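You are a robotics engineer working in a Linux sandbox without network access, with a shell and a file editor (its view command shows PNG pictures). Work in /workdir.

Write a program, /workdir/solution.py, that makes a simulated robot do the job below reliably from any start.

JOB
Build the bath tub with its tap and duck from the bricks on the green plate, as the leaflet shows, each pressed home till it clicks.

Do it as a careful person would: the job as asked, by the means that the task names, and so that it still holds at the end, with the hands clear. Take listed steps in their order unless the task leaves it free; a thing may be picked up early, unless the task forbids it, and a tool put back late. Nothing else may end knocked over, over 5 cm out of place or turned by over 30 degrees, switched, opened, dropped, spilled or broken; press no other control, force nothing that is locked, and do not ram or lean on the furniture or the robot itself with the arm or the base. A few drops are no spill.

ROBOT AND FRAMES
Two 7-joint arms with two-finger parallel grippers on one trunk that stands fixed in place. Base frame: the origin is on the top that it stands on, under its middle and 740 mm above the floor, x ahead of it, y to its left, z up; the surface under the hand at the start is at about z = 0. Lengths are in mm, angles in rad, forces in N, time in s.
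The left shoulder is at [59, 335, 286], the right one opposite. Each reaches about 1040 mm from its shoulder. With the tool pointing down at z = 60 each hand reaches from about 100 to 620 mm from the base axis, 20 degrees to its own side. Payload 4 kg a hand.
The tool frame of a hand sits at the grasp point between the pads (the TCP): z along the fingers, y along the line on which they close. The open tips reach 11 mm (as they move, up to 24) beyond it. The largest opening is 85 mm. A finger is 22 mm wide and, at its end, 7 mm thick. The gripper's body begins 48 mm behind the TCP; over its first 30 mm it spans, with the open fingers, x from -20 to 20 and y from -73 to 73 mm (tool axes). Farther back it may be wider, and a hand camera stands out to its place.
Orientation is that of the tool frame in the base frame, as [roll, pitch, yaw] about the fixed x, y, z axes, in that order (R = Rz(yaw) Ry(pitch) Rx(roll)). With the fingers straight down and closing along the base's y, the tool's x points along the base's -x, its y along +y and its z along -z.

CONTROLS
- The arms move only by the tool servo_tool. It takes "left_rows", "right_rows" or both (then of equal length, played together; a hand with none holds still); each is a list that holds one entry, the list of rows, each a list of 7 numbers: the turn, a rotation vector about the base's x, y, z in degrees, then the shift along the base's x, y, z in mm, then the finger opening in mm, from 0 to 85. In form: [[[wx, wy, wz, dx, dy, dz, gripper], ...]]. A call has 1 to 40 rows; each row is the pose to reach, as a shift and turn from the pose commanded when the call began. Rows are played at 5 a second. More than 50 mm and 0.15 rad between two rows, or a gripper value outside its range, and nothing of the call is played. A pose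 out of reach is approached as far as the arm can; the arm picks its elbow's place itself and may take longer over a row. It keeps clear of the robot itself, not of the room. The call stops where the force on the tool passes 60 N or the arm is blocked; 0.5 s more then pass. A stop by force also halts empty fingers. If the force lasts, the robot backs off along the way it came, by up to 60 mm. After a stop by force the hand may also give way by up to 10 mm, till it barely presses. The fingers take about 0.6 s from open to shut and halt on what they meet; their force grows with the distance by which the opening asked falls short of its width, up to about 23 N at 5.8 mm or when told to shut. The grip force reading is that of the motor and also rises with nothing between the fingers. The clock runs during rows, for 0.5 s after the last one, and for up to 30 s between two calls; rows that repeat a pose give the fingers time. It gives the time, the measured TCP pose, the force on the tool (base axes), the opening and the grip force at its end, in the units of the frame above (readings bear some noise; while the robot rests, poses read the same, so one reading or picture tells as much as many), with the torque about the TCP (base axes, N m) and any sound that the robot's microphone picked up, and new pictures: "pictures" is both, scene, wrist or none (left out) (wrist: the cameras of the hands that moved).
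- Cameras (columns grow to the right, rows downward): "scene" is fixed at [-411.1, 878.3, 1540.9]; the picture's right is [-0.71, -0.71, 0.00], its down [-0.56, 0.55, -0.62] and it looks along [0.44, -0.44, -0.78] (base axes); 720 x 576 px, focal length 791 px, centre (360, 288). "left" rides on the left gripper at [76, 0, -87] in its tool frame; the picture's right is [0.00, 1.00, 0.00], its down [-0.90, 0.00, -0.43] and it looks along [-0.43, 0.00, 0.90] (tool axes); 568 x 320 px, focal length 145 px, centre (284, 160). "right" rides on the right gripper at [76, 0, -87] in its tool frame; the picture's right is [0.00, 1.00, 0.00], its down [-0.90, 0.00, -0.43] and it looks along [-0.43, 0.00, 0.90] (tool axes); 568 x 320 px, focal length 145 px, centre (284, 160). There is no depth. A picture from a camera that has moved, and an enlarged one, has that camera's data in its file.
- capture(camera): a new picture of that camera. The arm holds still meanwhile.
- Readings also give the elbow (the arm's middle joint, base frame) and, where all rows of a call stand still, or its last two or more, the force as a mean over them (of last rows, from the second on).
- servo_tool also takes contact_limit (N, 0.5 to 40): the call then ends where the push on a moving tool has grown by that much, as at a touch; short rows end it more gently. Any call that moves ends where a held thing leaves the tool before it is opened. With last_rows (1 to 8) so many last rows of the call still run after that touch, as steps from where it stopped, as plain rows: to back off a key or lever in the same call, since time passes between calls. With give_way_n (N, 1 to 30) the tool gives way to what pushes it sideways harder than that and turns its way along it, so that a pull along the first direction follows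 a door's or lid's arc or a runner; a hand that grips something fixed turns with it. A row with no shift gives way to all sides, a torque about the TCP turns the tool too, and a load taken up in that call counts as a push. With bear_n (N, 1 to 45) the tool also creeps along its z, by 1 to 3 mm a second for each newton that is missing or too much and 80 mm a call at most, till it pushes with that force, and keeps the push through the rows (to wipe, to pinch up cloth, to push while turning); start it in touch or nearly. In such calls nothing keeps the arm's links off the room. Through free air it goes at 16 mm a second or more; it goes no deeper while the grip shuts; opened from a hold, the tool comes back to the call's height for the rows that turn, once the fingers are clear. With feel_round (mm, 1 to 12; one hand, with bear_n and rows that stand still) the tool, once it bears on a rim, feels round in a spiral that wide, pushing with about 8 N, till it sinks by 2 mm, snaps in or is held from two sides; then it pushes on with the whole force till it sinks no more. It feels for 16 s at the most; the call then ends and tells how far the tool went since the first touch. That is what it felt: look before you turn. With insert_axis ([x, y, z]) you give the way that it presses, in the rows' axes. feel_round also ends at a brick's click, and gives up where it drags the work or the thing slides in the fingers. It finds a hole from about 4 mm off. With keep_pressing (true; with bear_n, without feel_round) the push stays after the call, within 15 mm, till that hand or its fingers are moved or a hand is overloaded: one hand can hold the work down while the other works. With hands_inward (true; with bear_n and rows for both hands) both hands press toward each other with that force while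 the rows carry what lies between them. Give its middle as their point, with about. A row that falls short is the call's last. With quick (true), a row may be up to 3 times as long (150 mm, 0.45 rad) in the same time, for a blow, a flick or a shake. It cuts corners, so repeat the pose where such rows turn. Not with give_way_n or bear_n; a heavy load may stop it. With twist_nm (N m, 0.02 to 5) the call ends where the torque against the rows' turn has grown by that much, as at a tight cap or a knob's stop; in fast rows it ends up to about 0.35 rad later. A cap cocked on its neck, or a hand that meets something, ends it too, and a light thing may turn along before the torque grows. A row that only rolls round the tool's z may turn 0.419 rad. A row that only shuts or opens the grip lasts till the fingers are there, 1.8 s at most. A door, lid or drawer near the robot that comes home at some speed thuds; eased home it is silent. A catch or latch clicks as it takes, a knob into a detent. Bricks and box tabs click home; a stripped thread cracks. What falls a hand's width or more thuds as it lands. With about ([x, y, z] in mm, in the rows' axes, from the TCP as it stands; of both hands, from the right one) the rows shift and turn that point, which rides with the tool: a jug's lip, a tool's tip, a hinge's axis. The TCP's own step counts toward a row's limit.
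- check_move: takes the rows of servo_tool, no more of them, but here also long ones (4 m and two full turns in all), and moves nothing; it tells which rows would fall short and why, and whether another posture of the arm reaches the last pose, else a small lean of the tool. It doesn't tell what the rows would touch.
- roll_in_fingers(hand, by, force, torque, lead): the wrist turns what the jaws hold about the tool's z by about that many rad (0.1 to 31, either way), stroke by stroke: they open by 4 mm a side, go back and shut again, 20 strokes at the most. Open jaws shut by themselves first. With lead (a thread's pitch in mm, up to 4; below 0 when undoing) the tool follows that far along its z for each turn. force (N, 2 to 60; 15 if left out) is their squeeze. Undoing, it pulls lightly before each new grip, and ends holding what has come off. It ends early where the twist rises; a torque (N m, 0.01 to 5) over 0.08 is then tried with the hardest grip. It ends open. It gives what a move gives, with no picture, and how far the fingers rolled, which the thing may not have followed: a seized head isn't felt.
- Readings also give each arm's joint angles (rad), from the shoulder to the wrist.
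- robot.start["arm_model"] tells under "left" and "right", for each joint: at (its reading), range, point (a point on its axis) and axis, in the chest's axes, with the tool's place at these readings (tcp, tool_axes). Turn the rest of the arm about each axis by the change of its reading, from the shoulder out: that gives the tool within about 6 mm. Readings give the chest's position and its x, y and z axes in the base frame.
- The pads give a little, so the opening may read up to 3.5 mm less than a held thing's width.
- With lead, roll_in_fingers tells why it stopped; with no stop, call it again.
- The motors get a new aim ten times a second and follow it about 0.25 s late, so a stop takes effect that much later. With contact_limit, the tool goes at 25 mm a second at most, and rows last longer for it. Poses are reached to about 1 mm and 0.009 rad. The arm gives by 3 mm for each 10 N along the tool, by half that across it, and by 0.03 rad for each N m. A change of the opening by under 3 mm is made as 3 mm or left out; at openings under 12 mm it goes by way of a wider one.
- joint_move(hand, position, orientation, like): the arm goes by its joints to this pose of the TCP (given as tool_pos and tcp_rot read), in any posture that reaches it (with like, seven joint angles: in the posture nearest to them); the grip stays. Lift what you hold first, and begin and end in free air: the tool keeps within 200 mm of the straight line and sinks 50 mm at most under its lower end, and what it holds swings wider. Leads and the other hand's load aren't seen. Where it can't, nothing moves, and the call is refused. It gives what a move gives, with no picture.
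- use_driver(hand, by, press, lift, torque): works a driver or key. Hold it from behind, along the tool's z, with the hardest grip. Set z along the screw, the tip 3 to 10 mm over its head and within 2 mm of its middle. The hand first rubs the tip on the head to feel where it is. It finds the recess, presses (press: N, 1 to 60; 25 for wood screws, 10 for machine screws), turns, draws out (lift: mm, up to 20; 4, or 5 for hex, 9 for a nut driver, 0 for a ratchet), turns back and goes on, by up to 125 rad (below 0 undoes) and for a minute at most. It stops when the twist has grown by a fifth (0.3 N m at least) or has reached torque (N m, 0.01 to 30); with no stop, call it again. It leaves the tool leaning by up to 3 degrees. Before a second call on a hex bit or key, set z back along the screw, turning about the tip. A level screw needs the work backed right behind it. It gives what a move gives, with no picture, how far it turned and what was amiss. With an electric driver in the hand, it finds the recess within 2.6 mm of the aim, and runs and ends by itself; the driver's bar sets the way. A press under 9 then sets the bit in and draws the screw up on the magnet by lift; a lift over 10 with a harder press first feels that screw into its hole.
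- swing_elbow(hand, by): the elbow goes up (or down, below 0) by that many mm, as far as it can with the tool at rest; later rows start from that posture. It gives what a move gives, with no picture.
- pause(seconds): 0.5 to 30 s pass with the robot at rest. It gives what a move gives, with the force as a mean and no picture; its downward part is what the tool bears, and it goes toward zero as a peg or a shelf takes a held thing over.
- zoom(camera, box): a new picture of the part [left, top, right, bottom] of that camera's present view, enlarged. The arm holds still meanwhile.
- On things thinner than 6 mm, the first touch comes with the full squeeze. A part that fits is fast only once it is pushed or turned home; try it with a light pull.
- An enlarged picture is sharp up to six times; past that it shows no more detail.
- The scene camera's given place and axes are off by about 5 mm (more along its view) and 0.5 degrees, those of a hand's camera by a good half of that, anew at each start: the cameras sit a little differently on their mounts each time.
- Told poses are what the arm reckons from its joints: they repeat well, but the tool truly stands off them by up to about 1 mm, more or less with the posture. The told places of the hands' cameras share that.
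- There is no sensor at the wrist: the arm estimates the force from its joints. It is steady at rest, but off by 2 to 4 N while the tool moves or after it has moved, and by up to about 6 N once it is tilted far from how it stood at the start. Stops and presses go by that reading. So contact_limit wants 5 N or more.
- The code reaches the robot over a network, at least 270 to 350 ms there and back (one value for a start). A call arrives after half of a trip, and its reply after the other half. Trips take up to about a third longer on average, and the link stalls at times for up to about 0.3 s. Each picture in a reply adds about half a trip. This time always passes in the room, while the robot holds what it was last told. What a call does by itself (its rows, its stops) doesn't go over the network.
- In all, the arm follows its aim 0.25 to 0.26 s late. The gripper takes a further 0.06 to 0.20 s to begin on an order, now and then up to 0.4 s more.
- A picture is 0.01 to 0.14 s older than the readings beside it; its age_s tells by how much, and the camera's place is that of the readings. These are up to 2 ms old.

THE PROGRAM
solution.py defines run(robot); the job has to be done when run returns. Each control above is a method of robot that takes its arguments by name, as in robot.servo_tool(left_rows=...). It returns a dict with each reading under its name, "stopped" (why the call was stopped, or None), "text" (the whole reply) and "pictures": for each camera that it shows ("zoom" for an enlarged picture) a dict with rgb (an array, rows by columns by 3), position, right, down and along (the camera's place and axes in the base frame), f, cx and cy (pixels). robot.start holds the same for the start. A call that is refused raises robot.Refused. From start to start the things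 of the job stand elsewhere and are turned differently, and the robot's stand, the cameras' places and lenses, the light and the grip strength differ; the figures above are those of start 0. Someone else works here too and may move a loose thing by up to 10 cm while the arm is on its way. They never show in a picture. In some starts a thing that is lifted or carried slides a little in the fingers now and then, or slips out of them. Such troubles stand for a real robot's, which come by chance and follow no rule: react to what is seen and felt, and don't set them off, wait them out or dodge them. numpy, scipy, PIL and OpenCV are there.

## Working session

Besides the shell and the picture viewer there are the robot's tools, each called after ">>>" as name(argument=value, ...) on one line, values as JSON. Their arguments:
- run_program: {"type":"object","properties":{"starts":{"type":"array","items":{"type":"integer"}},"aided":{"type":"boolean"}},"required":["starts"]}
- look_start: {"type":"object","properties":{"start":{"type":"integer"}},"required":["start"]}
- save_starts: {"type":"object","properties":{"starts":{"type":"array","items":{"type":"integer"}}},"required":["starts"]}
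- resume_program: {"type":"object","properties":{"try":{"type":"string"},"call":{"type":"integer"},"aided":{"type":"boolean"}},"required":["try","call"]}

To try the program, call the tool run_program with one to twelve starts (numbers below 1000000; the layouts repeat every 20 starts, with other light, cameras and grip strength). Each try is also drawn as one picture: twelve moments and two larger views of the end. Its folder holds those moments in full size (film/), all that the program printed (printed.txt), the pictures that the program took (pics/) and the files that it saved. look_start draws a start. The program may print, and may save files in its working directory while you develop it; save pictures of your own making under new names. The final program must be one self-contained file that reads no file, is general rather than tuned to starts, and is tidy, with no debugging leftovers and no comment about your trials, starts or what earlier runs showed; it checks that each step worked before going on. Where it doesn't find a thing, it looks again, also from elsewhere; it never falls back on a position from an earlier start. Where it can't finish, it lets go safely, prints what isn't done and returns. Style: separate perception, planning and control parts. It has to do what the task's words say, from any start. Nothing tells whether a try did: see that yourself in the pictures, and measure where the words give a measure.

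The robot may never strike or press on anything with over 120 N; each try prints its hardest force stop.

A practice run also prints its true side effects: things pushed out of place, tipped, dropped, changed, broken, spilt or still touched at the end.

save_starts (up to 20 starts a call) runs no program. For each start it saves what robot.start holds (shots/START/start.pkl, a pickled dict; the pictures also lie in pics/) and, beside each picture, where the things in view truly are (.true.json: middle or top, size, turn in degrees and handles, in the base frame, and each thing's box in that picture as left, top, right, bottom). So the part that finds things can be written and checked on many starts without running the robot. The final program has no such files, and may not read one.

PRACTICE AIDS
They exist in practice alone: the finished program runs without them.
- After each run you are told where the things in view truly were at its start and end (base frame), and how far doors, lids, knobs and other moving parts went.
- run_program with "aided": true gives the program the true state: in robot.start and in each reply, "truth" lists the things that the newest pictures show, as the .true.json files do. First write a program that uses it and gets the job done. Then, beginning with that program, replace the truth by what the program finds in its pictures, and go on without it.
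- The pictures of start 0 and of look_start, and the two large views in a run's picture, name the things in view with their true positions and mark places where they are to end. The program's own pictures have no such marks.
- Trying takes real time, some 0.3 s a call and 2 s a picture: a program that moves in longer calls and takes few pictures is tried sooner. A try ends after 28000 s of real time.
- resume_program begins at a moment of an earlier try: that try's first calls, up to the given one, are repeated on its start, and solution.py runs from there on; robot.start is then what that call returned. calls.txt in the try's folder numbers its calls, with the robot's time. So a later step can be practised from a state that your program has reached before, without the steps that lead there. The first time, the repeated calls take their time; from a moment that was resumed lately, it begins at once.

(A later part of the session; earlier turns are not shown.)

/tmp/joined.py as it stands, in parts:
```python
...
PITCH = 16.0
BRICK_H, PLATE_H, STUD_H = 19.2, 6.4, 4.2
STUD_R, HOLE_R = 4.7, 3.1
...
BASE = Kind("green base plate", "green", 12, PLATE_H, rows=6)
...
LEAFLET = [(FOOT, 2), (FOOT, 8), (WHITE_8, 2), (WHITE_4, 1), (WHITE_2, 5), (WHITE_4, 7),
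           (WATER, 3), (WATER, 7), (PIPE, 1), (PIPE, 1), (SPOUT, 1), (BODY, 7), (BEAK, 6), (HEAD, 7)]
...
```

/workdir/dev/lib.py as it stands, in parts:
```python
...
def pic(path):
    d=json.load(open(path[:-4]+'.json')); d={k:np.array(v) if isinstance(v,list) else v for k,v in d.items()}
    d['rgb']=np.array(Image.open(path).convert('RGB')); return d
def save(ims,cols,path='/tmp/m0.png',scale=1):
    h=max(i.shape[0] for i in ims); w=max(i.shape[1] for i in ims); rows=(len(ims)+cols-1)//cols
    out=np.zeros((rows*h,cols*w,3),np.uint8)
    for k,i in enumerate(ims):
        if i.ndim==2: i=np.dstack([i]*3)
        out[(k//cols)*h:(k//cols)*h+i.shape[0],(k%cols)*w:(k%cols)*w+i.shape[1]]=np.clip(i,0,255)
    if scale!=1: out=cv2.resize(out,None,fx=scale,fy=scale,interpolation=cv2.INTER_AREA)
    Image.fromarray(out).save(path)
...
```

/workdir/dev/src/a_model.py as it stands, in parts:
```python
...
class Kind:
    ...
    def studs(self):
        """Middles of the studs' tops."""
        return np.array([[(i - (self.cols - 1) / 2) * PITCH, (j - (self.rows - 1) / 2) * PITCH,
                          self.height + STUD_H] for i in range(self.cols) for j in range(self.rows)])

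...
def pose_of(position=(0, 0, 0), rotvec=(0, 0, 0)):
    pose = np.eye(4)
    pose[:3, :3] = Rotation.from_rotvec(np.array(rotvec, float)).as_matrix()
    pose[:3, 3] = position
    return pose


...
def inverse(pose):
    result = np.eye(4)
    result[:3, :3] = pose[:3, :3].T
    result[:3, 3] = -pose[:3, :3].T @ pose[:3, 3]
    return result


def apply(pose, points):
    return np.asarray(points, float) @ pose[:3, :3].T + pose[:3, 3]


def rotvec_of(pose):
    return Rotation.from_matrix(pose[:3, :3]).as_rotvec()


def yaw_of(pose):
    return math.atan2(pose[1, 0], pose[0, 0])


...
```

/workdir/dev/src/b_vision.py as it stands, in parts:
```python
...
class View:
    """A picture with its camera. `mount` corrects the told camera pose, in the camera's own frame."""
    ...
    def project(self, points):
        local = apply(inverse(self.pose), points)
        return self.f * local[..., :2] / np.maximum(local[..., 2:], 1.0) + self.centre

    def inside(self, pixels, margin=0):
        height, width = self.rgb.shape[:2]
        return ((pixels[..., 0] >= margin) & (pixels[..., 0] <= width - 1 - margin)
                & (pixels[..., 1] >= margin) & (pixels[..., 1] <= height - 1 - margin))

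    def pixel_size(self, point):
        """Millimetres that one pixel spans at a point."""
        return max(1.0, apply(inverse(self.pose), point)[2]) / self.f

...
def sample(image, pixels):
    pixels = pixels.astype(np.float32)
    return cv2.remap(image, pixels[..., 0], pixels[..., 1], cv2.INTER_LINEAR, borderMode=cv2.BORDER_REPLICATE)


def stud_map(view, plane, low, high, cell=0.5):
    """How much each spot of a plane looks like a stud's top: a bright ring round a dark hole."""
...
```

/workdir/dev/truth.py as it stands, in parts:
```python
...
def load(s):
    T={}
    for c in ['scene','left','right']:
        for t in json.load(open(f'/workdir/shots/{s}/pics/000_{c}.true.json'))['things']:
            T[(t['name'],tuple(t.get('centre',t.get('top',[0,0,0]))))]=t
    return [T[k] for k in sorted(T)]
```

View /tmp/m0.png

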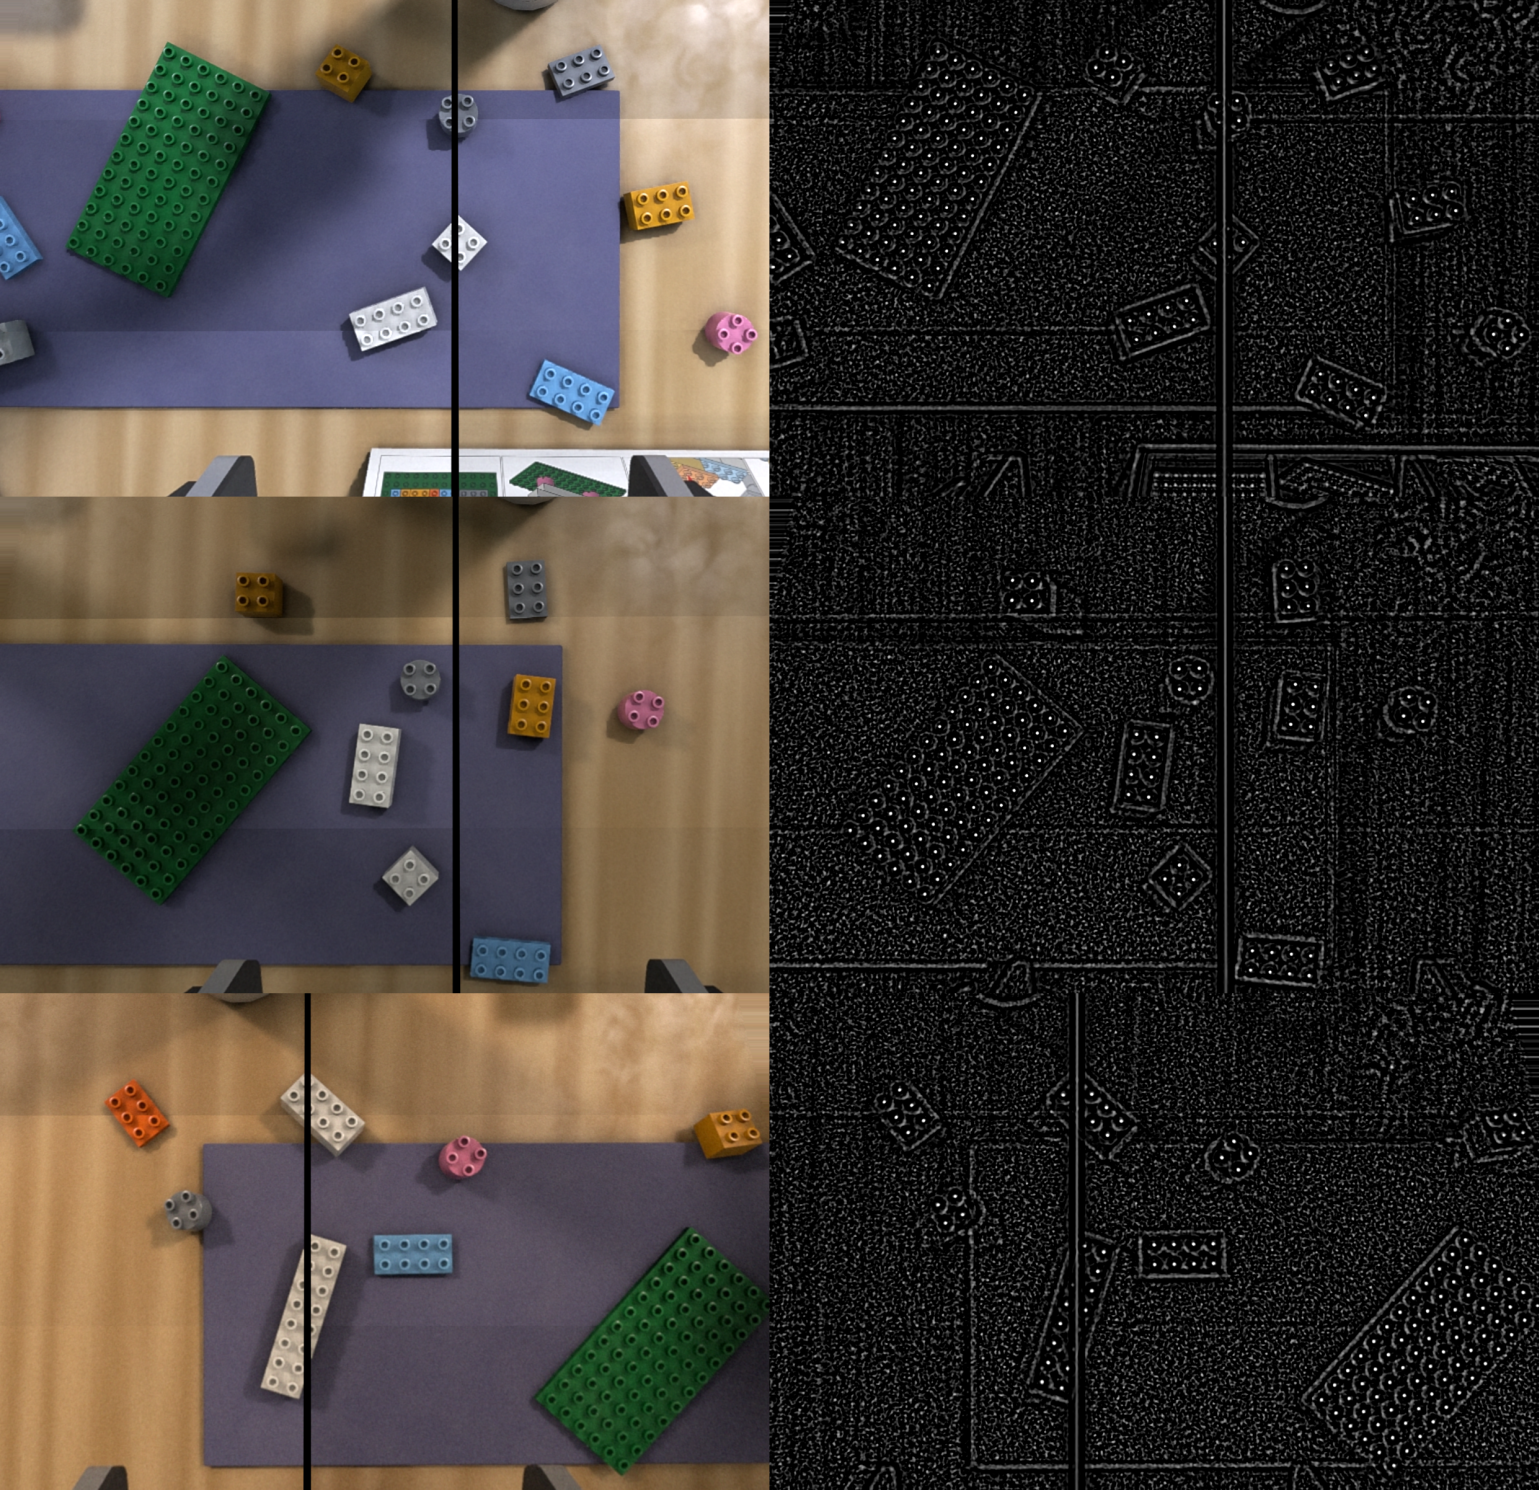

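```bash
cd /workdir; cat >> dev/src/b_vision.py <<'E'


HOLE, RIM, OUTLINE = range(3)


@lru_cache(maxsize=None)
def edge_samples(kind):
    """Points on a piece's edges, as rows of: point, tangent, outward, facing, sort of edge."""
    rows = []
    up = (0, 0, 1)
    count = 8 if kind is BASE else 16
    for stud, angle in itertools.product(kind.studs, np.arange(count) * 2 * math.pi / count):
        out, along = np.array([math.cos(angle), math.sin(angle), 0]), (-math.sin(angle), math.cos(angle), 0)
        rows += [[*(stud + radius * out), *along, *out, *up, sort] for radius, sort in ((HOLE_R, HOLE), (STUD_R, RIM))]
    border = []
    if kind.round:
        for angle in np.arange(40) * math.pi / 20:
            out = np.array([math.cos(angle), math.sin(angle), 0])
            border.append((kind.half[0] * out, out))
    else:
        for axis, sign in itertools.product((0, 1), (1, -1)):
            out, along = sign * np.eye(3)[axis], np.eye(3)[1 - axis]
            reach = kind.half[1 - axis] - 2
            border += [(kind.half[axis] * out + s * along, out) for s in np.linspace(-reach, reach, int(reach / 1.6))]
    for point, out in border:
        along = np.cross(up, out)
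        rows.append([*point[:2], kind.height, *along, *out, *up, OUTLINE])
        rows.append([*point, *along, *out, *out, OUTLINE])
    return np.array(rows)


def crosses(start, ends, low, high):
    """Which of the sight lines from `start` to `ends` pass through a box."""
    way = ends - start
    way = np.where(np.abs(way) < 1e-9, 1e-9, way)
    near, far = (np.asarray(low) - start) / way, (np.asarray(high) - start) / way
    enter, leave = np.minimum(near, far).max(axis=1), np.maximum(near, far).min(axis=1)
    return (enter < leave) & (enter < 1) & (leave > 0)


def box_of(kind, pose, margin=0.0):
    """A piece with its studs as (pose, low corner, high corner)."""
    half = kind.half + margin
    return pose, np.array([*-half, -margin]), np.array([*half, kind.height + STUD_H + margin])


def hidden(eye, points, boxes):
    result = np.zeros(len(points), bool)
    for pose, low, high in boxes:
        back = inverse(pose)
        result |= crosses(apply(back, eye), apply(back, points), low, high)
    return result


def visible_edges(view, parts, pose, screens):
    """The edge samples of joined parts [(kind, pose in the whole)] that a view shows, in the whole's frame."""
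    eye = apply(inverse(pose), view.pose[:3, 3])
    found = []
    for index, (kind, place) in enumerate(parts):
        rows = edge_samples(kind).copy()
        sight = apply(inverse(place), eye) - rows[:, :3]
        keep = np.einsum("ij,ij->i", rows[:, 9:12], sight) > 0.25 * np.linalg.norm(sight, axis=1)
        upper = (rows[:, 12] == OUTLINE) & (rows[:, 2] > 0)
        for height in (0, STUD_H):
            spot = rows[upper, :2] + sight[upper, :2] * height / np.maximum(sight[upper, 2:], 1.0)
            keep[upper] &= np.linalg.norm(spot[:, None] - kind.studs[:, :2], axis=2).min(axis=1) > STUD_R + 1.0
        rows = rows[keep]
        rows[:, :3] = apply(place, rows[:, :3])
        for first in (3, 6):
            rows[:, first:first + 3] = rows[:, first:first + 3] @ place[:3, :3].T
        others = [(at, np.array([*-other.half - 0.5, 0.3]), np.array([*other.half + 0.5, other.height + 0.3]))
                  for k, (other, at) in enumerate(parts) if k != index]
        found.append(rows[~hidden(eye, rows[:, :3], others)])
    rows = np.vstack(found)
    points = apply(pose, rows[:, :3])
    return rows[view.inside(view.project(points), 4) & ~hidden(view.pose[:3, 3], points, screens)]


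def match_edges(view, rows, pose, reach):
    """Seeks each sample's edge across it. Gives its distance (mm), strength, and its change with the pose."""
    points = apply(pose, rows[:, :3])
    pixels = view.project(points)
    tangent = view.project(points + 0.1 * rows[:, 3:6] @ pose[:3, :3].T) - pixels
    outward = (view.project(points + 0.1 * rows[:, 6:9] @ pose[:3, :3].T) - pixels) / 0.1
    normal = tangent[:, ::-1] * [1, -1] / np.maximum(np.linalg.norm(tangent, axis=1, keepdims=True), 1e-9)
    normal *= np.sign(np.einsum("ij,ij->i", normal, outward))[:, None]
    local = apply(inverse(view.pose), points)
    size = np.maximum(local[:, 2], 1.0) / view.f
    steps = np.linspace(-reach, reach, 17)
    line = pixels[:, None] + normal[:, None] * (steps[None, :, None] / size[:, None, None])
    across, down, noise = view.edges
    across, down = sample(across, line), sample(down, line)
    slope = across * normal[:, None, :1] + down * normal[:, None, 1:]
    askew = np.abs(across * normal[:, None, 1:] - down * normal[:, None, :1])
    sort = rows[:, 12:13]
    strength = np.where(sort == HOLE, slope[..., 0] - 0.5 * askew[..., 0],
                        np.where(sort == RIM, -slope[..., 0] - 0.5 * askew[..., 0],
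                                 (np.abs(slope) - 0.5 * askew)[..., 1:].max(axis=2)))
    left, middle, right = strength[:, :-2], strength[:, 1:-1], strength[:, 2:]
    peaks = np.where((middle > left) & (middle >= right), middle, 0) * np.exp(-(steps[1:-1] / reach) ** 2)
    at = np.arange(len(rows)), peaks.argmax(axis=1)
    bend = np.minimum(left[at] - 2 * middle[at] + right[at], -1e-9)
    distance = steps[1:-1][at[1]] + np.clip(0.5 * (left[at] - right[at]) / bend, -0.5, 0.5) * (steps[1] - steps[0])
    found = np.where(peaks[at] > 0, middle[at], 0)
    across_ray = np.column_stack([normal, -np.einsum("ij,ij->i", normal, local[:, :2]) * size ** -1 / view.f])
    push = across_ray @ (inverse(view.pose) @ pose)[:3, :3]
    widen = np.eye(3)[rows[:, 12].astype(int)] * np.einsum("ij,ij->i", push, rows[:, 6:9])[:, None]
    change = np.hstack([push, np.cross(rows[:, :3], push), widen])
    return distance, found ** 2 / (found ** 2 + (4 * noise) ** 2), change


@dataclass
class Fit:
    pose: np.ndarray
    studs: float        # share of the visible stud edges that the picture bears out
    outline: float      # the same for the outlines
    samples: int
    widen: np.ndarray = None


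def fit_edges(views, parts, pose, screens=(), prior=None, reaches=(1.5, 1.0, 0.8, 0.6, 0.6, 0.6)):
    """Moves joined parts until their edges lie on those of the views.

    `screens` are boxes that may hide edges, one list a view. `prior` is (pose, six sigmas):
    what is known of the shift and turn from that pose, along that pose's axes.
    """
    reference, sigmas = prior or (pose, (20, 20, 20, 0.3, 0.3, 0.3))
    stiffness = np.diag(1 / np.array([*sigmas, 0.05, 0.05, 0.05]) ** 2)
    widen = np.zeros(3)
    for round_, reach in enumerate(reaches):
        if round_ % 3 == 0:
            samples = [visible_edges(view, parts, pose, boxes)
                       for view, boxes in itertools.zip_longest(views, screens, fillvalue=())]
            if sum(map(len, samples)) < 30:
                return Fit(pose, 0.0, 0.0, 0)
        matches = [match_edges(view, rows, pose, reach) for view, rows in zip(views, samples) if len(rows)]
        distance, clear, change = (np.concatenate(part) for part in zip(*matches))
        off = inverse(reference) @ pose
        drift = np.array([*off[:3, 3], *rotvec_of(off), 0, 0, 0])
        step = np.array([0, 0, 0, 0, 0, 0, *widen])
        for _ in range(4):
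            weight = clear / (1 + ((distance - change @ step) / (0.3 * reach)) ** 2) ** 2 / 0.2 ** 2
            step = np.linalg.solve((change.T * weight) @ change + stiffness,
                                   (change.T * weight) @ distance - stiffness @ drift)
        pose, widen = pose @ pose_of(step[:3], step[3:6]), step[6:]
    borne = clear * np.exp(-0.5 * ((distance - change @ step) / 0.25) ** 2)
    on_outline = np.vstack(samples)[:, 12] == OUTLINE
    return Fit(pose, float(borne[~on_outline].sum() / max(1, (~on_outline).sum())),
               float(borne[on_outline].sum() / max(1, on_outline.sum())), len(borne), widen)


def find_studs(view, plane, low, high, cell=0.5):
    """Likely stud tops on a plane: their x and y on it, and how clear they are."""
    response = stud_map(view, plane, low, high, cell)
    peaks = (response >= cv2.dilate(response, np.ones((int(9 / cell) | 1,) * 2))) & (response > 0.3)
    row, col = np.nonzero(peaks[1:-1, 1:-1])
    row, col = row + 1, col + 1
    spots = np.column_stack([col, row]).astype(float)
    for axis, (down, across) in enumerate(((0, 1), (1, 0))):
        before, after = response[row - down, col - across], response[row + down, col + across]
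        spots[:, axis] += 0.5 * (before - after) / np.minimum(before - 2 * response[row, col] + after, -1e-6)
    spots = spots * cell + low
    seen = view.inside(view.project(apply(plane, np.column_stack([spots, np.zeros(len(spots))]))), 3)
    return spots[seen], response[row, col][seen]


def stud_lattices(spots, clarity):
    """Groups studs into grids. Gives for each a map from (column, row) to the stud's index."""
    free = np.ones(len(spots), bool)
    groups = []
    for seed in np.argsort(-clarity):
        if not free[seed] or clarity[seed] < 0.42:
            continue
        offset = spots - spots[seed]
        length = np.linalg.norm(offset, axis=1)
        near = np.nonzero(free & (np.abs(length / PITCH - 1) < 0.3))[0]
        best, best_value = None, 1.55
        for a, b in itertools.permutations(near, 2):
            area = offset[a, 0] * offset[b, 1] - offset[a, 1] * offset[b, 0]
            if area < 0.93 * length[a] * length[b] or abs(length[a] / length[b] - 1) > 0.33:
                continue
            miss = np.linalg.norm(offset - offset[a] - offset[b], axis=1)
            c = miss.argmin()
            value = clarity[[seed, a, b, c]].sum() - 0.15 * miss[c]
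            if miss[c] < 1.5 and free[c] and value > best_value:
                best, best_value = {(0, 0): seed, (1, 0): a, (0, 1): b, (1, 1): c}, value
        if best:
            grow_lattice(best, spots, clarity, free)
            free[list(best.values())] = False
            groups.append(best)
    return groups


def grow_lattice(cells, spots, clarity, free):
    """Adds the studs that continue a grid, each foretold from the known studs nearest to it."""
    tried = set(cells)
    while True:
        border = {(i + di, j + dj) for i, j in cells for di, dj in ((1, 0), (-1, 0), (0, 1), (0, -1))} - tried
        if not border:
            return
        tried |= border
        known = np.array([[i, j, 1.0] for i, j in cells])
        places = spots[list(cells.values())]
        for cell in border:
            weight = 1 / (1 + np.linalg.norm(known[:, :2] - cell, axis=1, keepdims=True) ** 2)
            guess = np.array([*cell, 1]) @ np.linalg.lstsq(known * weight, places * weight, rcond=None)[0]
            miss = np.linalg.norm(spots - guess, axis=1)
            index = miss.argmin()
            if miss[index] < 1.4 and free[index] and clarity[index] > 0.36:
                cells[cell] = index


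def pose_from_studs(view, model, pixels, guess, sigmas):
    """The pose that puts model points on their pixels, kept near a guess by six sigmas."""
    size = view.pixel_size(guess[:3, 3])

    def misfit(step):
        moved = apply(guess @ pose_of(step[:3], step[3:]), model)
        return np.concatenate([(view.project(moved) - pixels).ravel() * size / 0.15, step / sigmas])

    step = least_squares(misfit, np.zeros(6), loss="soft_l1", max_nfev=40).x
    return guess @ pose_of(step[:3], step[3:])


def colour_of(view, kind, pose):
    """The middle colour of a piece's top, and the colour of its most vivid parts, which glare has spared."""
    x, y = np.meshgrid(*(np.arange(-half + 3, half - 2.9, 1.3) for half in kind.half))
    points = np.column_stack([x.ravel(), y.ravel(), np.full(x.size, kind.height + 1.0)])
    points = points[np.linalg.norm(points[:, :2], axis=1) < kind.half[0] - 2] if kind.round else points
    pixels = view.project(apply(pose, points))
    pixels = pixels[view.inside(pixels)]
    if not len(pixels):
        return np.ones(3), np.ones(3)
    colours = sample(view.rgb, pixels[:, None])[:, 0]
    vivid = np.ptp(colours, axis=1) / (colours.max(axis=1) + 25)
    return np.median(colours, axis=0), colours[vivid >= np.percentile(vivid, 60)].mean(axis=0)
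E
cat > /tmp/t.py <<'E'
exec(open('/workdir/dev/lib.py').read())
import time
f=sorted(glob.glob('runs/007_start0/pics/*zoom.png'))
ims=[]
def draw(v,parts,pose,screens=()):
    im=cv2.resize(np.clip(v.rgb*1.4,0,255).astype('uint8'),None,fx=2,fy=2,interpolation=cv2.INTER_CUBIC)
    rows=visible_edges(v,parts,pose,screens)
    for p in v.project(apply(pose,rows[:,:3])): cv2.circle(im,(int((p[0]+.5)*32-8),int((p[1]+.5)*32-8)),12,(255,0,0),-1,cv2.LINE_AA,4)
    return im
for k,(kind,_) in enumerate(LEAFLET[:13]):
  for j in (0,1):
    v=View(pic(f[4*k+j]))
    tool=v.pose@inverse(np.array([[0,-0.9032,-0.4293,76],[1,0,0,0],[0,-0.4293,0.9032,-87],[0,0,0,1.]]))
    pl=tool@pose_of((0,0,(65 if kind.height>10 else 78) if j==0 else (5 if kind.height>10 else 14)),(math.pi,0,0))
    t0=time.time()
    sp,cl=find_studs(v,pl,(-80,-50),(80,50)); G=stud_lattices(sp,cl)
    G=sorted(G,key=lambda g:np.linalg.norm(sp[list(g.values())].mean(0)))
    if not G: print(k,j,'none'); continue
    g=G[0]; ij=np.array(list(g)); ij=ij-ij.min(0); P=sp[list(g.values())]
    if np.ptp(ij[:,1])>np.ptp(ij[:,0]): ij=np.column_stack([ij[:,1],1-ij[:,0]])
    M=np.column_stack([(ij-[(kind.cols-1)/2,.5])*16,np.full(len(ij),kind.height+STUD_H)])
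    a=np.linalg.lstsq(np.column_stack([M[:,:2],np.ones(len(M))]),P,rcond=None)[0]
    guess=pl@pose_of((*a[2],-kind.height-STUD_H),(0,0,math.atan2(a[0,1],a[0,0])))
    px=v.project(apply(pl,np.column_stack([P,np.zeros(len(P))])))
    p0=pose_from_studs(v,M,px,guess,np.array([20,20,20,.15,.15,.3]))
    F=fit_edges([v],[(kind,np.eye(4))],p0)
    ref=np.eye(4) if j==0 else inverse(tool@pose_of((0,0,0),(math.pi,0,0)))
    q=ref@F.pose; q0=ref@p0
    print(k,j,kind.name[:14].ljust(14),len(g),cl[list(g.values())].min().round(2),np.round(q0[:3,3],1),np.round(q[:3,3],1),np.degrees(q[:2,2]).round(1),round(math.degrees(yaw_of(q)),1),round(F.studs,2),round(F.outline,2),F.widen.round(2),round(time.time()-t0,2))
    if (k,j) in((0,1),(3,1),(6,1),(9,1)): ims.append(draw(v,[(kind,np.eye(4))],F.pose)[:,300:840])
save(ims,4)
E
python3 /tmp/t.py
```

```text
0 0 pink round bri 4 0.7 [350.8 457.7   3.6] [350.6 457.3   2.6] [0.1 0.5] -12.4 0.76 0.85 [-0.14 -0.    0.01] 0.05
0 1 pink round bri 4 0.65 [ -3.7   0.8 -28.1] [ -1.5   0.6 -26.8] [ 0.2 -0.8] 89.8 0.65 0.62 [-0.11 -0.01 -0.01] 0.04
1 0 pink round bri 4 0.82 [ 283.2 -110.4    5.6] [ 282.6 -109.9    4.3] [-0.2  0. ] -43.7 0.81 0.79 [-0.12 -0.05  0.  ] 0.03
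1 1 pink round bri 4 0.52 [ -0.3   2.4 -30.5] [ -0.9   3.  -31.8] [-0.3 -0.5] 89.3 0.67 0.56 [-0.09 -0.02 -0.02] 0.03
2 0 white 2x8 bric 16 0.57 [ 417.  -250.1    4.9] [ 417.2 -250.2    5.2] [-0.3  0. ] 126.4 0.78 0.94 [-0.22 -0.09 -0.01] 0.05
2 1 white 2x8 bric 12 0.6 [-16.8   2.9 -26.8] [-17.    2.9 -27. ] [-0.3 -0.2] 179.6 0.71 0.82 [-0.16 -0.06 -0.09] 0.04
3 0 white 2x4 bric 8 0.64 [319.4 246.3   9.8] [319.4 246.4   9.6] [-0.1 -0.1] 92.3 0.79 0.92 [-0.24 -0.04  0.05] 0.04
3 1 white 2x4 bric 8 0.57 [ -1.1   0.2 -20.5] [ -1.5   0.2 -20.9] [-0.2  0.3] -0.0 0.69 0.69 [-0.15 -0.02 -0.01] 0.04
4 0 white 2x2 bric 4 0.73 [428.7 219.9  10.2] [428.3 219.4   9.1] [ 0.5 -0.3] 69.9 0.75 0.87 [-0.15  0.    0.03] 0.04
4 1 white 2x2 bric 4 0.65 [ -0.8   0.6 -20.9] [  1.    0.5 -19.8] [-0.9 -1. ] -90.1 0.6 0.66 [-0.05 -0.03 -0.01] 0.04
5 0 white 2x4 bric 8 0.72 [ 318.9 -325.     5.6] [ 318.3 -325.     4.9] [-0.3 -0.2] 174.4 0.8 0.92 [-0.19 -0.01  0.01] 0.04
5 1 white 2x4 bric 8 0.58 [ -0.2   2.7 -24.9] [  0.2   2.8 -24.7] [-0.1 -0.3] 0.6 0.64 0.71 [-0.13 -0.04 -0.01] 0.04
6 0 light blue 2x4 8 0.82 [ 315.2 -185.8    4.6] [ 315.3 -185.8    4.5] [ 0.  -0.2] -89.3 0.87 0.92 [-0.19 -0.04  0.01] 0.04
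6 1 light blue 2x4 8 0.68 [  0.7   3.  -24.9] [  0.6   2.9 -25. ] [ 0.3 -0.3] -0.4 0.69 0.61 [-0.17 -0.   -0.02] 0.04
7 0 light blue 2x4 8 0.73 [483.5 364.1   9. ] [483.6 364.2   9.2] [0.6 8.4] 107.0 0.88 0.9 [-0.23 -0.05  0.05] 0.04
7 1 light blue 2x4 8 0.65 [ -0.2   0.6 -20.2] [ -0.2   0.5 -20.2] [ 3.6 -2.1] -0.1 0.74 0.7 [-0.19 -0.01 -0.02] 0.04
8 0 grey round bri 4 0.71 [182.8 173.1  -0.4] [182.6 172.4  -2.2] [ 0.8 -0.2] 177.5 0.71 0.57 [-0.12 -0.03 -0.01] 0.03
8 1 grey round bri 4 0.56 [ -2.6   3.1 -28.2] [ -1.6   2.9 -28.1] [ 0.5 -0.3] 90.3 0.64 0.51 [-0.09 -0.02 -0.01] 0.03
9 0 grey round bri 4 0.8 [ 264.  -243.3    9.5] [ 264.6 -242.9    8.6] [-0.7 -0.2] -150.6 0.7 0.76 [-0.09 -0.03 -0.01] 0.04
9 1 grey round bri 4 0.61 [ -5.7  -0.2 -21.9] [ -4.1   0.4 -21.2] [-0.3 -0.3] 179.4 0.6 0.58 [-0.08 -0.01 -0.02] 0.03
10 0 grey 2x3 plate 6 0.81 [234.8 314.6   4.7] [234.8 314.5   4.5] [ 0.5 -0.1] 91.8 0.86 0.76 [-0.17 -0.02 -0.01] 0.04
10 1 grey 2x3 plate 6 0.71 [  1.2   3.  -24.5] [  1.2   2.9 -24.6] [0.8 0.1] -0.0 0.72 0.55 [-0.14 -0.02 -0.02] 0.03
11 0 yellow 2x3 bri 6 0.65 [411.3 323.8   9.3] [411.5 323.7   9.1] [-0.2 -0.2] 127.3 0.68 0.91 [-0.2  -0.08  0.02] 0.04
11 1 yellow 2x3 bri 6 0.59 [  0.7   0.4 -22. ] [ -0.1   0.5 -22.9] [ 0.2 -0.4] -179.4 0.62 0.79 [-0.16 -0.03 -0.03] 0.04
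12 0 orange 2x3 pla 6 0.7 [ 201.4 -198.8    3.3] [ 201.1 -198.2    1.8] [-0.4 -0.7] 111.7 0.74 0.78 [-0.15 -0.06  0.01] 0.04
12 1 orange 2x3 pla 6 0.51 [ -1.5   0.5 -25.2] [ -3.3   0.4 -27.8] [ 0.6 -0.3] 178.7 0.57 0.61 [-0.1  -0.03 -0.01] 0.04
```

View /tmp/m0.png

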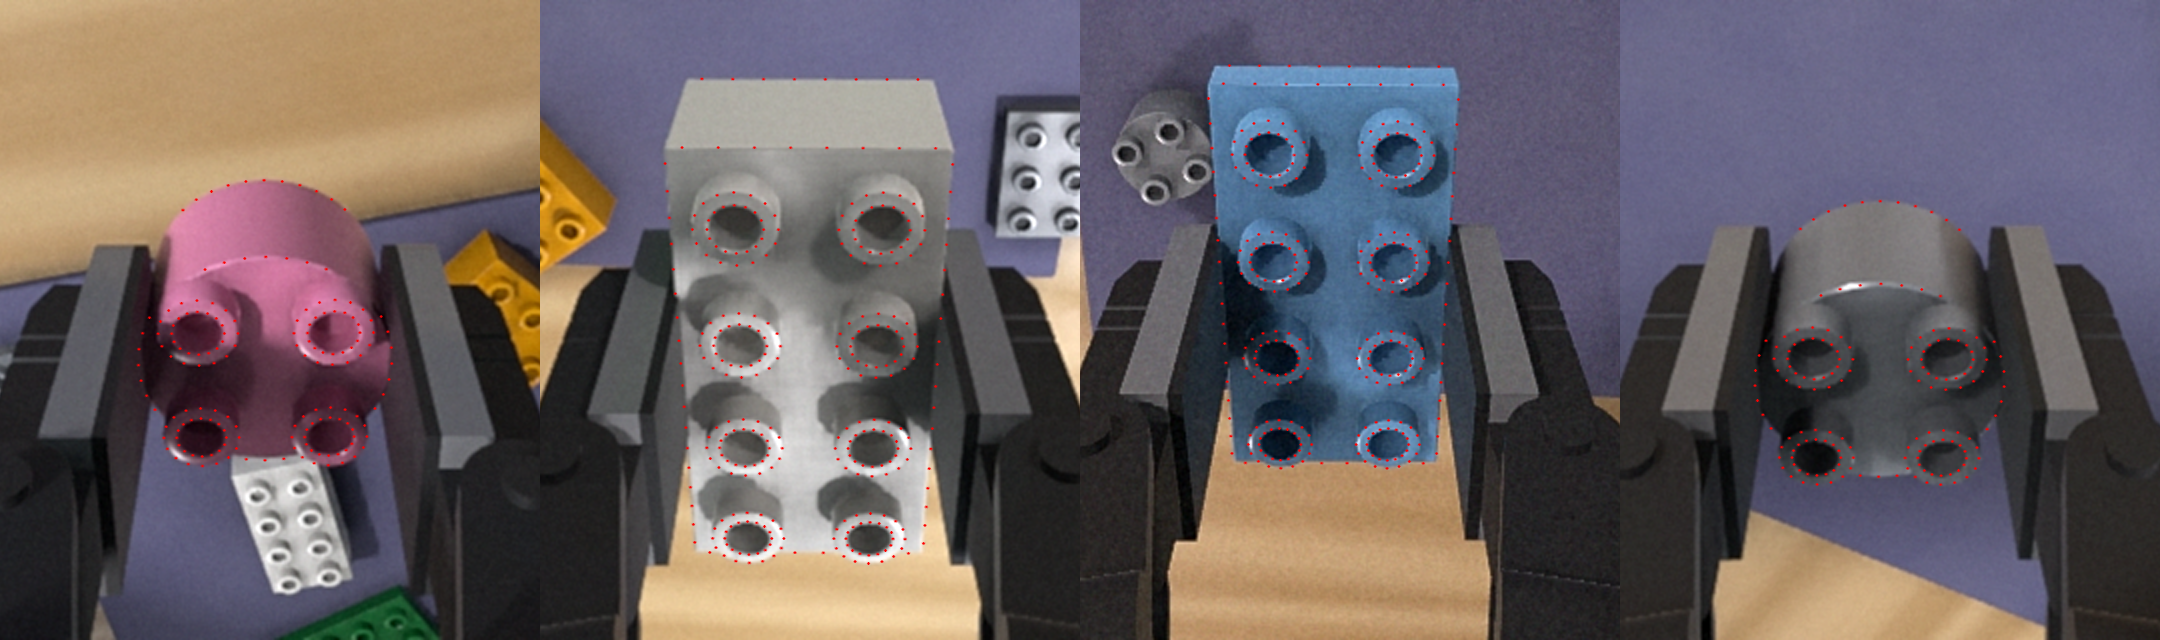

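```bash
cd /workdir; cat > /tmp/t.py <<'E'
exec(open('/workdir/dev/lib.py').read())
import pickle
f=sorted(glob.glob('runs/007_start0/pics/*zoom.png'))
CAM=np.array([[0,-0.9032,-0.4293,76],[1,0,0,0],[0,-0.4293,0.9032,-87],[0,0,0,1.]])
D=[]
for k,(kind,_) in enumerate(LEAFLET[:12]):
  for j in (0,1):
    v=View(pic(f[4*k+j]))
    tool=v.pose@inverse(CAM)
    pl=tool@pose_of((0,0,(65 if kind.height>10 else 78) if j==0 else (5 if kind.height>10 else 14)),(math.pi,0,0))
    sp,cl=find_studs(v,pl,(-80,-50),(80,50)); G=stud_lattices(sp,cl)
    g=sorted(G,key=lambda g:np.linalg.norm(sp[list(g.values())].mean(0)))[0]; ij=np.array(list(g)); ij=ij-ij.min(0); P=sp[list(g.values())]
    if np.ptp(ij[:,1])>np.ptp(ij[:,0]): ij=np.column_stack([ij[:,1],1-ij[:,0]])
    if k==2 and j==1: continue
    M=np.column_stack([(ij-[(kind.cols-1)/2,.5])*16,np.full(len(ij),kind.height+STUD_H)])
    a=np.linalg.lstsq(np.column_stack([M[:,:2],np.ones(len(M))]),P,rcond=None)[0]
    guess=pl@pose_of((*a[2],-kind.height-STUD_H),(0,0,math.atan2(a[0,1],a[0,0])))
    px=v.project(apply(pl,np.column_stack([P,np.zeros(len(P))])))
    p0=pose_from_studs(v,M,px,guess,np.array([20,20,20,.15,.15,.3]))
    F=fit_edges([v],[(kind,np.eye(4))],p0)
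    D.append((k,j,f[4*k+j],F.pose))
    if j==1:
        v2=View(pic(f[4*k+2])); D.append((k,2,f[4*k+2],v2.pose@inverse(v.pose)@F.pose))
pickle.dump(D,open('/tmp/D.pkl','wb'))
for s in range(0,20,3):
    st=pickle.load(open(f'shots/{s}/start.pkl','rb'))
    for h in('left','right'):
        T=pose_of(st[h+'_tool_pos'],Rotation.from_euler('xyz',st[h+'_tcp_rot']).as_rotvec()); C=inverse(T)@View(st['pictures'][h]).told
        print(C[:3,3].round(1),C[:3,2].round(4),end=' | ')
    print()
E
python3 /tmp/t.py
cat > /tmp/t2.py <<'E'
exec(open('/workdir/dev/lib.py').read())
import pickle
D=pickle.load(open('/tmp/D.pkl','rb'))
CAM=np.array([[0,-0.9032,-0.4293,76],[1,0,0,0],[0,-0.4293,0.9032,-87],[0,0,0,1.]])
def mk(mode):
    def edges(self):
        if self._edges is None:
            layers = np.dstack([self.rgb.mean(axis=2), self.rgb])
            if mode=='log': sm=cv2.GaussianBlur(np.log(layers + np.float32([10, 20, 20, 20])), (0, 0), 0.9); n=1
            else:
                g=mode; L=(layers+np.float32([10,20,20,20]))**g; sm=cv2.GaussianBlur(L,(0,0),0.9); n=cv2.GaussianBlur(L,(0,0),9)*g
            a=cv2.Sobel(sm, cv2.CV_32F, 1, 0, ksize=3, scale=0.125)/n; d=cv2.Sobel(sm, cv2.CV_32F, 0, 1, ksize=3, scale=0.125)/n
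            self._edges=a,d,max(float(np.percentile(np.hypot(a[::3, ::3, 0], d[::3, ::3, 0]), 35)),0.002)
        return self._edges
    View.edges=property(edges)
HOLE_R=2.95
for mode,sh in(('log',4.2),(1,4.2),(2,4.2),(1,4.0),(1,4.4),(1,4.6)):
    mk(mode); STUD_H=sh; edge_samples.cache_clear(); out={}; W=[]; S=[]
    for k,j,fn,p in D:
        v=View(pic(fn)); F=fit_edges([v],[(LEAFLET[k][0],np.eye(4))],p); q=CAM@inverse(v.pose)@F.pose
        out[k,j]=(q[2,3] if j else F.pose[2,3],np.degrees(q[0,2] if j else (CAM@inverse(v.pose)@F.pose)[0,2])); W.append(F.widen); S.append((F.studs,F.outline))
    print(mode,sh,np.mean(W,0).round(2),np.mean(S,0).round(3),'pitch',np.mean([o[1] for (k,j),o in out.items() if j==0 and k!=7]).round(2))
    print('  dz hand',np.round([out[k,1][0]-out[k,2][0] for k in range(12) if k!=2],2))
    print('  L ground',np.round([out[k,0][0]-z for k,z in((0,0),(3,6),(4,6),(9,6),(11,6))],1),'R',np.round([out[k,0][0]-z for k,z in((1,6),(2,6),(5,6),(6,6),(8,0),(10,6))],1))
E
python3 /tmp/t2.py
```

```text
[ 75.9   0.3 -86.6] [-4.311e-01  5.000e-04  9.023e-01] | [ 76.6  -0.  -86.9] [-4.297e-01  3.000e-04  9.030e-01] | 
[ 75.9   0.1 -86.8] [-0.4299  0.      0.9029] | [ 76.4  -0.4 -86.8] [-0.4292  0.001   0.9032] | 
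[ 76.9  -0.8 -86.5] [-4.313e-01  2.000e-04  9.022e-01] | [ 75.9  -0.1 -86.6] [-0.4297 -0.001   0.903 ] | 
[ 77.2  -0.6 -87. ] [-0.4305  0.0011  0.9026] | [ 76.1   0.2 -86.8] [-4.297e-01  8.000e-04  9.030e-01] | 
[ 76.   -0.1 -86.7] [-0.4318 -0.0014  0.902 ] | [ 76.8   0.  -86.7] [-4.316e-01  7.000e-04  9.021e-01] | 
[ 77.    0.4 -87. ] [-0.4299 -0.0014  0.9029] | [ 76.   -0.4 -86.5] [-4.302e-01 -1.000e-04  9.027e-01] | 
[ 75.3  -0.  -86.6] [-0.4312 -0.      0.9022] | [ 76.6  -0.  -87.1] [-4.301e-01  2.000e-04  9.028e-01] | 
log 4.2 [-0.08 -0.03 -0.01] [0.741 0.684] pitch -0.2
  dz hand [ 0.55  0.41 -0.   -0.16  0.05  0.1   0.06 -0.55  0.2  -0.06  0.36]
  L ground [2.9 3.7 3.4 3.1 3.4] R [-1.4 -0.9 -1.1 -1.4 -1.7 -1.4]
1 4.2 [-0.06 -0.03 -0.01] [0.746 0.69 ] pitch -0.19
  dz hand [ 0.62  0.21 -0.02  0.12 -0.    0.09  0.04 -0.47  0.08 -0.18  0.28]
  L ground [3.  3.7 3.5 3.  3.4] R [-1.5 -0.8 -1.  -1.3 -1.5 -1.3]
2 4.2 [-0.03 -0.04 -0.02] [0.74  0.688] pitch -0.17
  dz hand [ 0.47  0.08 -0.    0.17 -0.06  0.12  0.1  -0.5   0.1  -0.08  0.29]
  L ground [3.  3.7 3.5 2.9 3.5] R [-1.6 -0.8 -1.  -1.3 -1.5 -1.2]
1 4.0 [-0.06 -0.03 -0.01] [0.746 0.662] pitch -0.22
  dz hand [ 0.6   0.24 -0.02  0.07 -0.    0.17  0.12 -0.56  0.22 -0.14  0.19]
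  L ground [3.2 4.  3.8 3.2 3.7] R [-1.3 -0.6 -0.7 -1.2 -1.3 -1.2]
1 4.4 [-0.06 -0.03 -0.01] [0.746 0.699] pitch -0.11
  dz hand [ 0.55  0.22  0.02 -0.01  0.02 -0.23 -0.09 -0.35  0.05 -0.5   0.31]
  L ground [2.7 3.4 3.3 2.8 3.2] R [-1.7 -1.  -1.3 -1.6 -1.6 -1.7]
1 4.6 [-0.06 -0.03 -0.  ] [0.745 0.696] pitch 0.03
  dz hand [ 0.56  0.15  0.01 -0.11  0.03 -0.41 -0.24 -0.26  0.09 -0.73  0.31]
  L ground [2.4 3.1 3.  2.5 2.9] R [-1.9 -1.2 -1.5 -1.8 -2.  -2. ]
```

```bash
cd /workdir; cat > /tmp/t.py <<'E'
exec(open('/workdir/dev/lib.py').read())
L=[l for l in open('runs/007_start0/log.txt') if l.split()[0] in('hover','lift','over','up')]
f=[x for x in sorted(glob.glob('runs/007_start0/pics/*.png')) if 'zoom' not in x and '000_' not in x]
z=sorted(glob.glob('runs/007_start0/pics/*zoom.png'))
out={'left':[],'right':[]}
for l,x,y in zip(L,f,z):
    p=eval(re.search(r' p=(\[.*?\])',l).group(1)); r=eval(re.search(r'rot=(\[.*?\])',l).group(1))
    T=pose_of(p,Rotation.from_euler('xyz',r).as_rotvec()); C=inverse(T)@View(pic(x)).told; d=inverse(View(pic(x)).told)@View(pic(y)).told
    out['left' if 'left' in x else 'right'].append([*C[:3,3],*C[:3,2]*1000,C[0,0]*1000,np.linalg.norm(d[:3,3]),np.linalg.norm(rotvec_of(d))*1000])
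np.set_printoptions(suppress=True,linewidth=150)
for h in out: print(h,np.mean(out[h],0).round(2),np.std(out[h],0).round(2))
print(np.round(out['left'][:8],2))
E
python3 /tmp/t.py
```

```text
left [  76.33   -0.43  -86.76 -430.66   -0.76  902.51   -1.29    0.47    1.44] [0.4  0.62 0.18 0.61 0.78 0.29 0.63 0.25 1.45]
right [  76.18   -0.12  -86.85 -429.79   -0.47  902.93   -1.34    0.45    1.09] [0.14 0.28 0.15 0.64 0.7  0.31 0.64 0.26 0.9 ]
[[  76.97    0.61  -86.96 -430.     -0.69  902.83   -0.76    0.14    2.5 ]
 [  76.69    0.49  -86.6  -429.94    0.6   902.86   -1.3     0.51    0.48]
 [  76.38   -0.91  -86.75 -430.85   -1.    902.42   -2.28    0.45    0.64]
 [  76.77   -0.7   -86.62 -430.73   -2.5   902.48   -2.13    0.33    0.78]
 [  75.63   -0.82  -87.01 -430.12   -0.52  902.77   -2.11    0.58    2.78]
 [  75.81   -0.39  -87.   -429.66   -1.27  902.99   -1.89    0.37    0.77]
 [  76.33   -0.8   -86.7  -431.25   -1.55  902.23   -1.72    0.79    2.79]
 [  76.51   -0.71  -86.55 -431.13   -1.    902.29   -1.25    0.7     7.65]]
```

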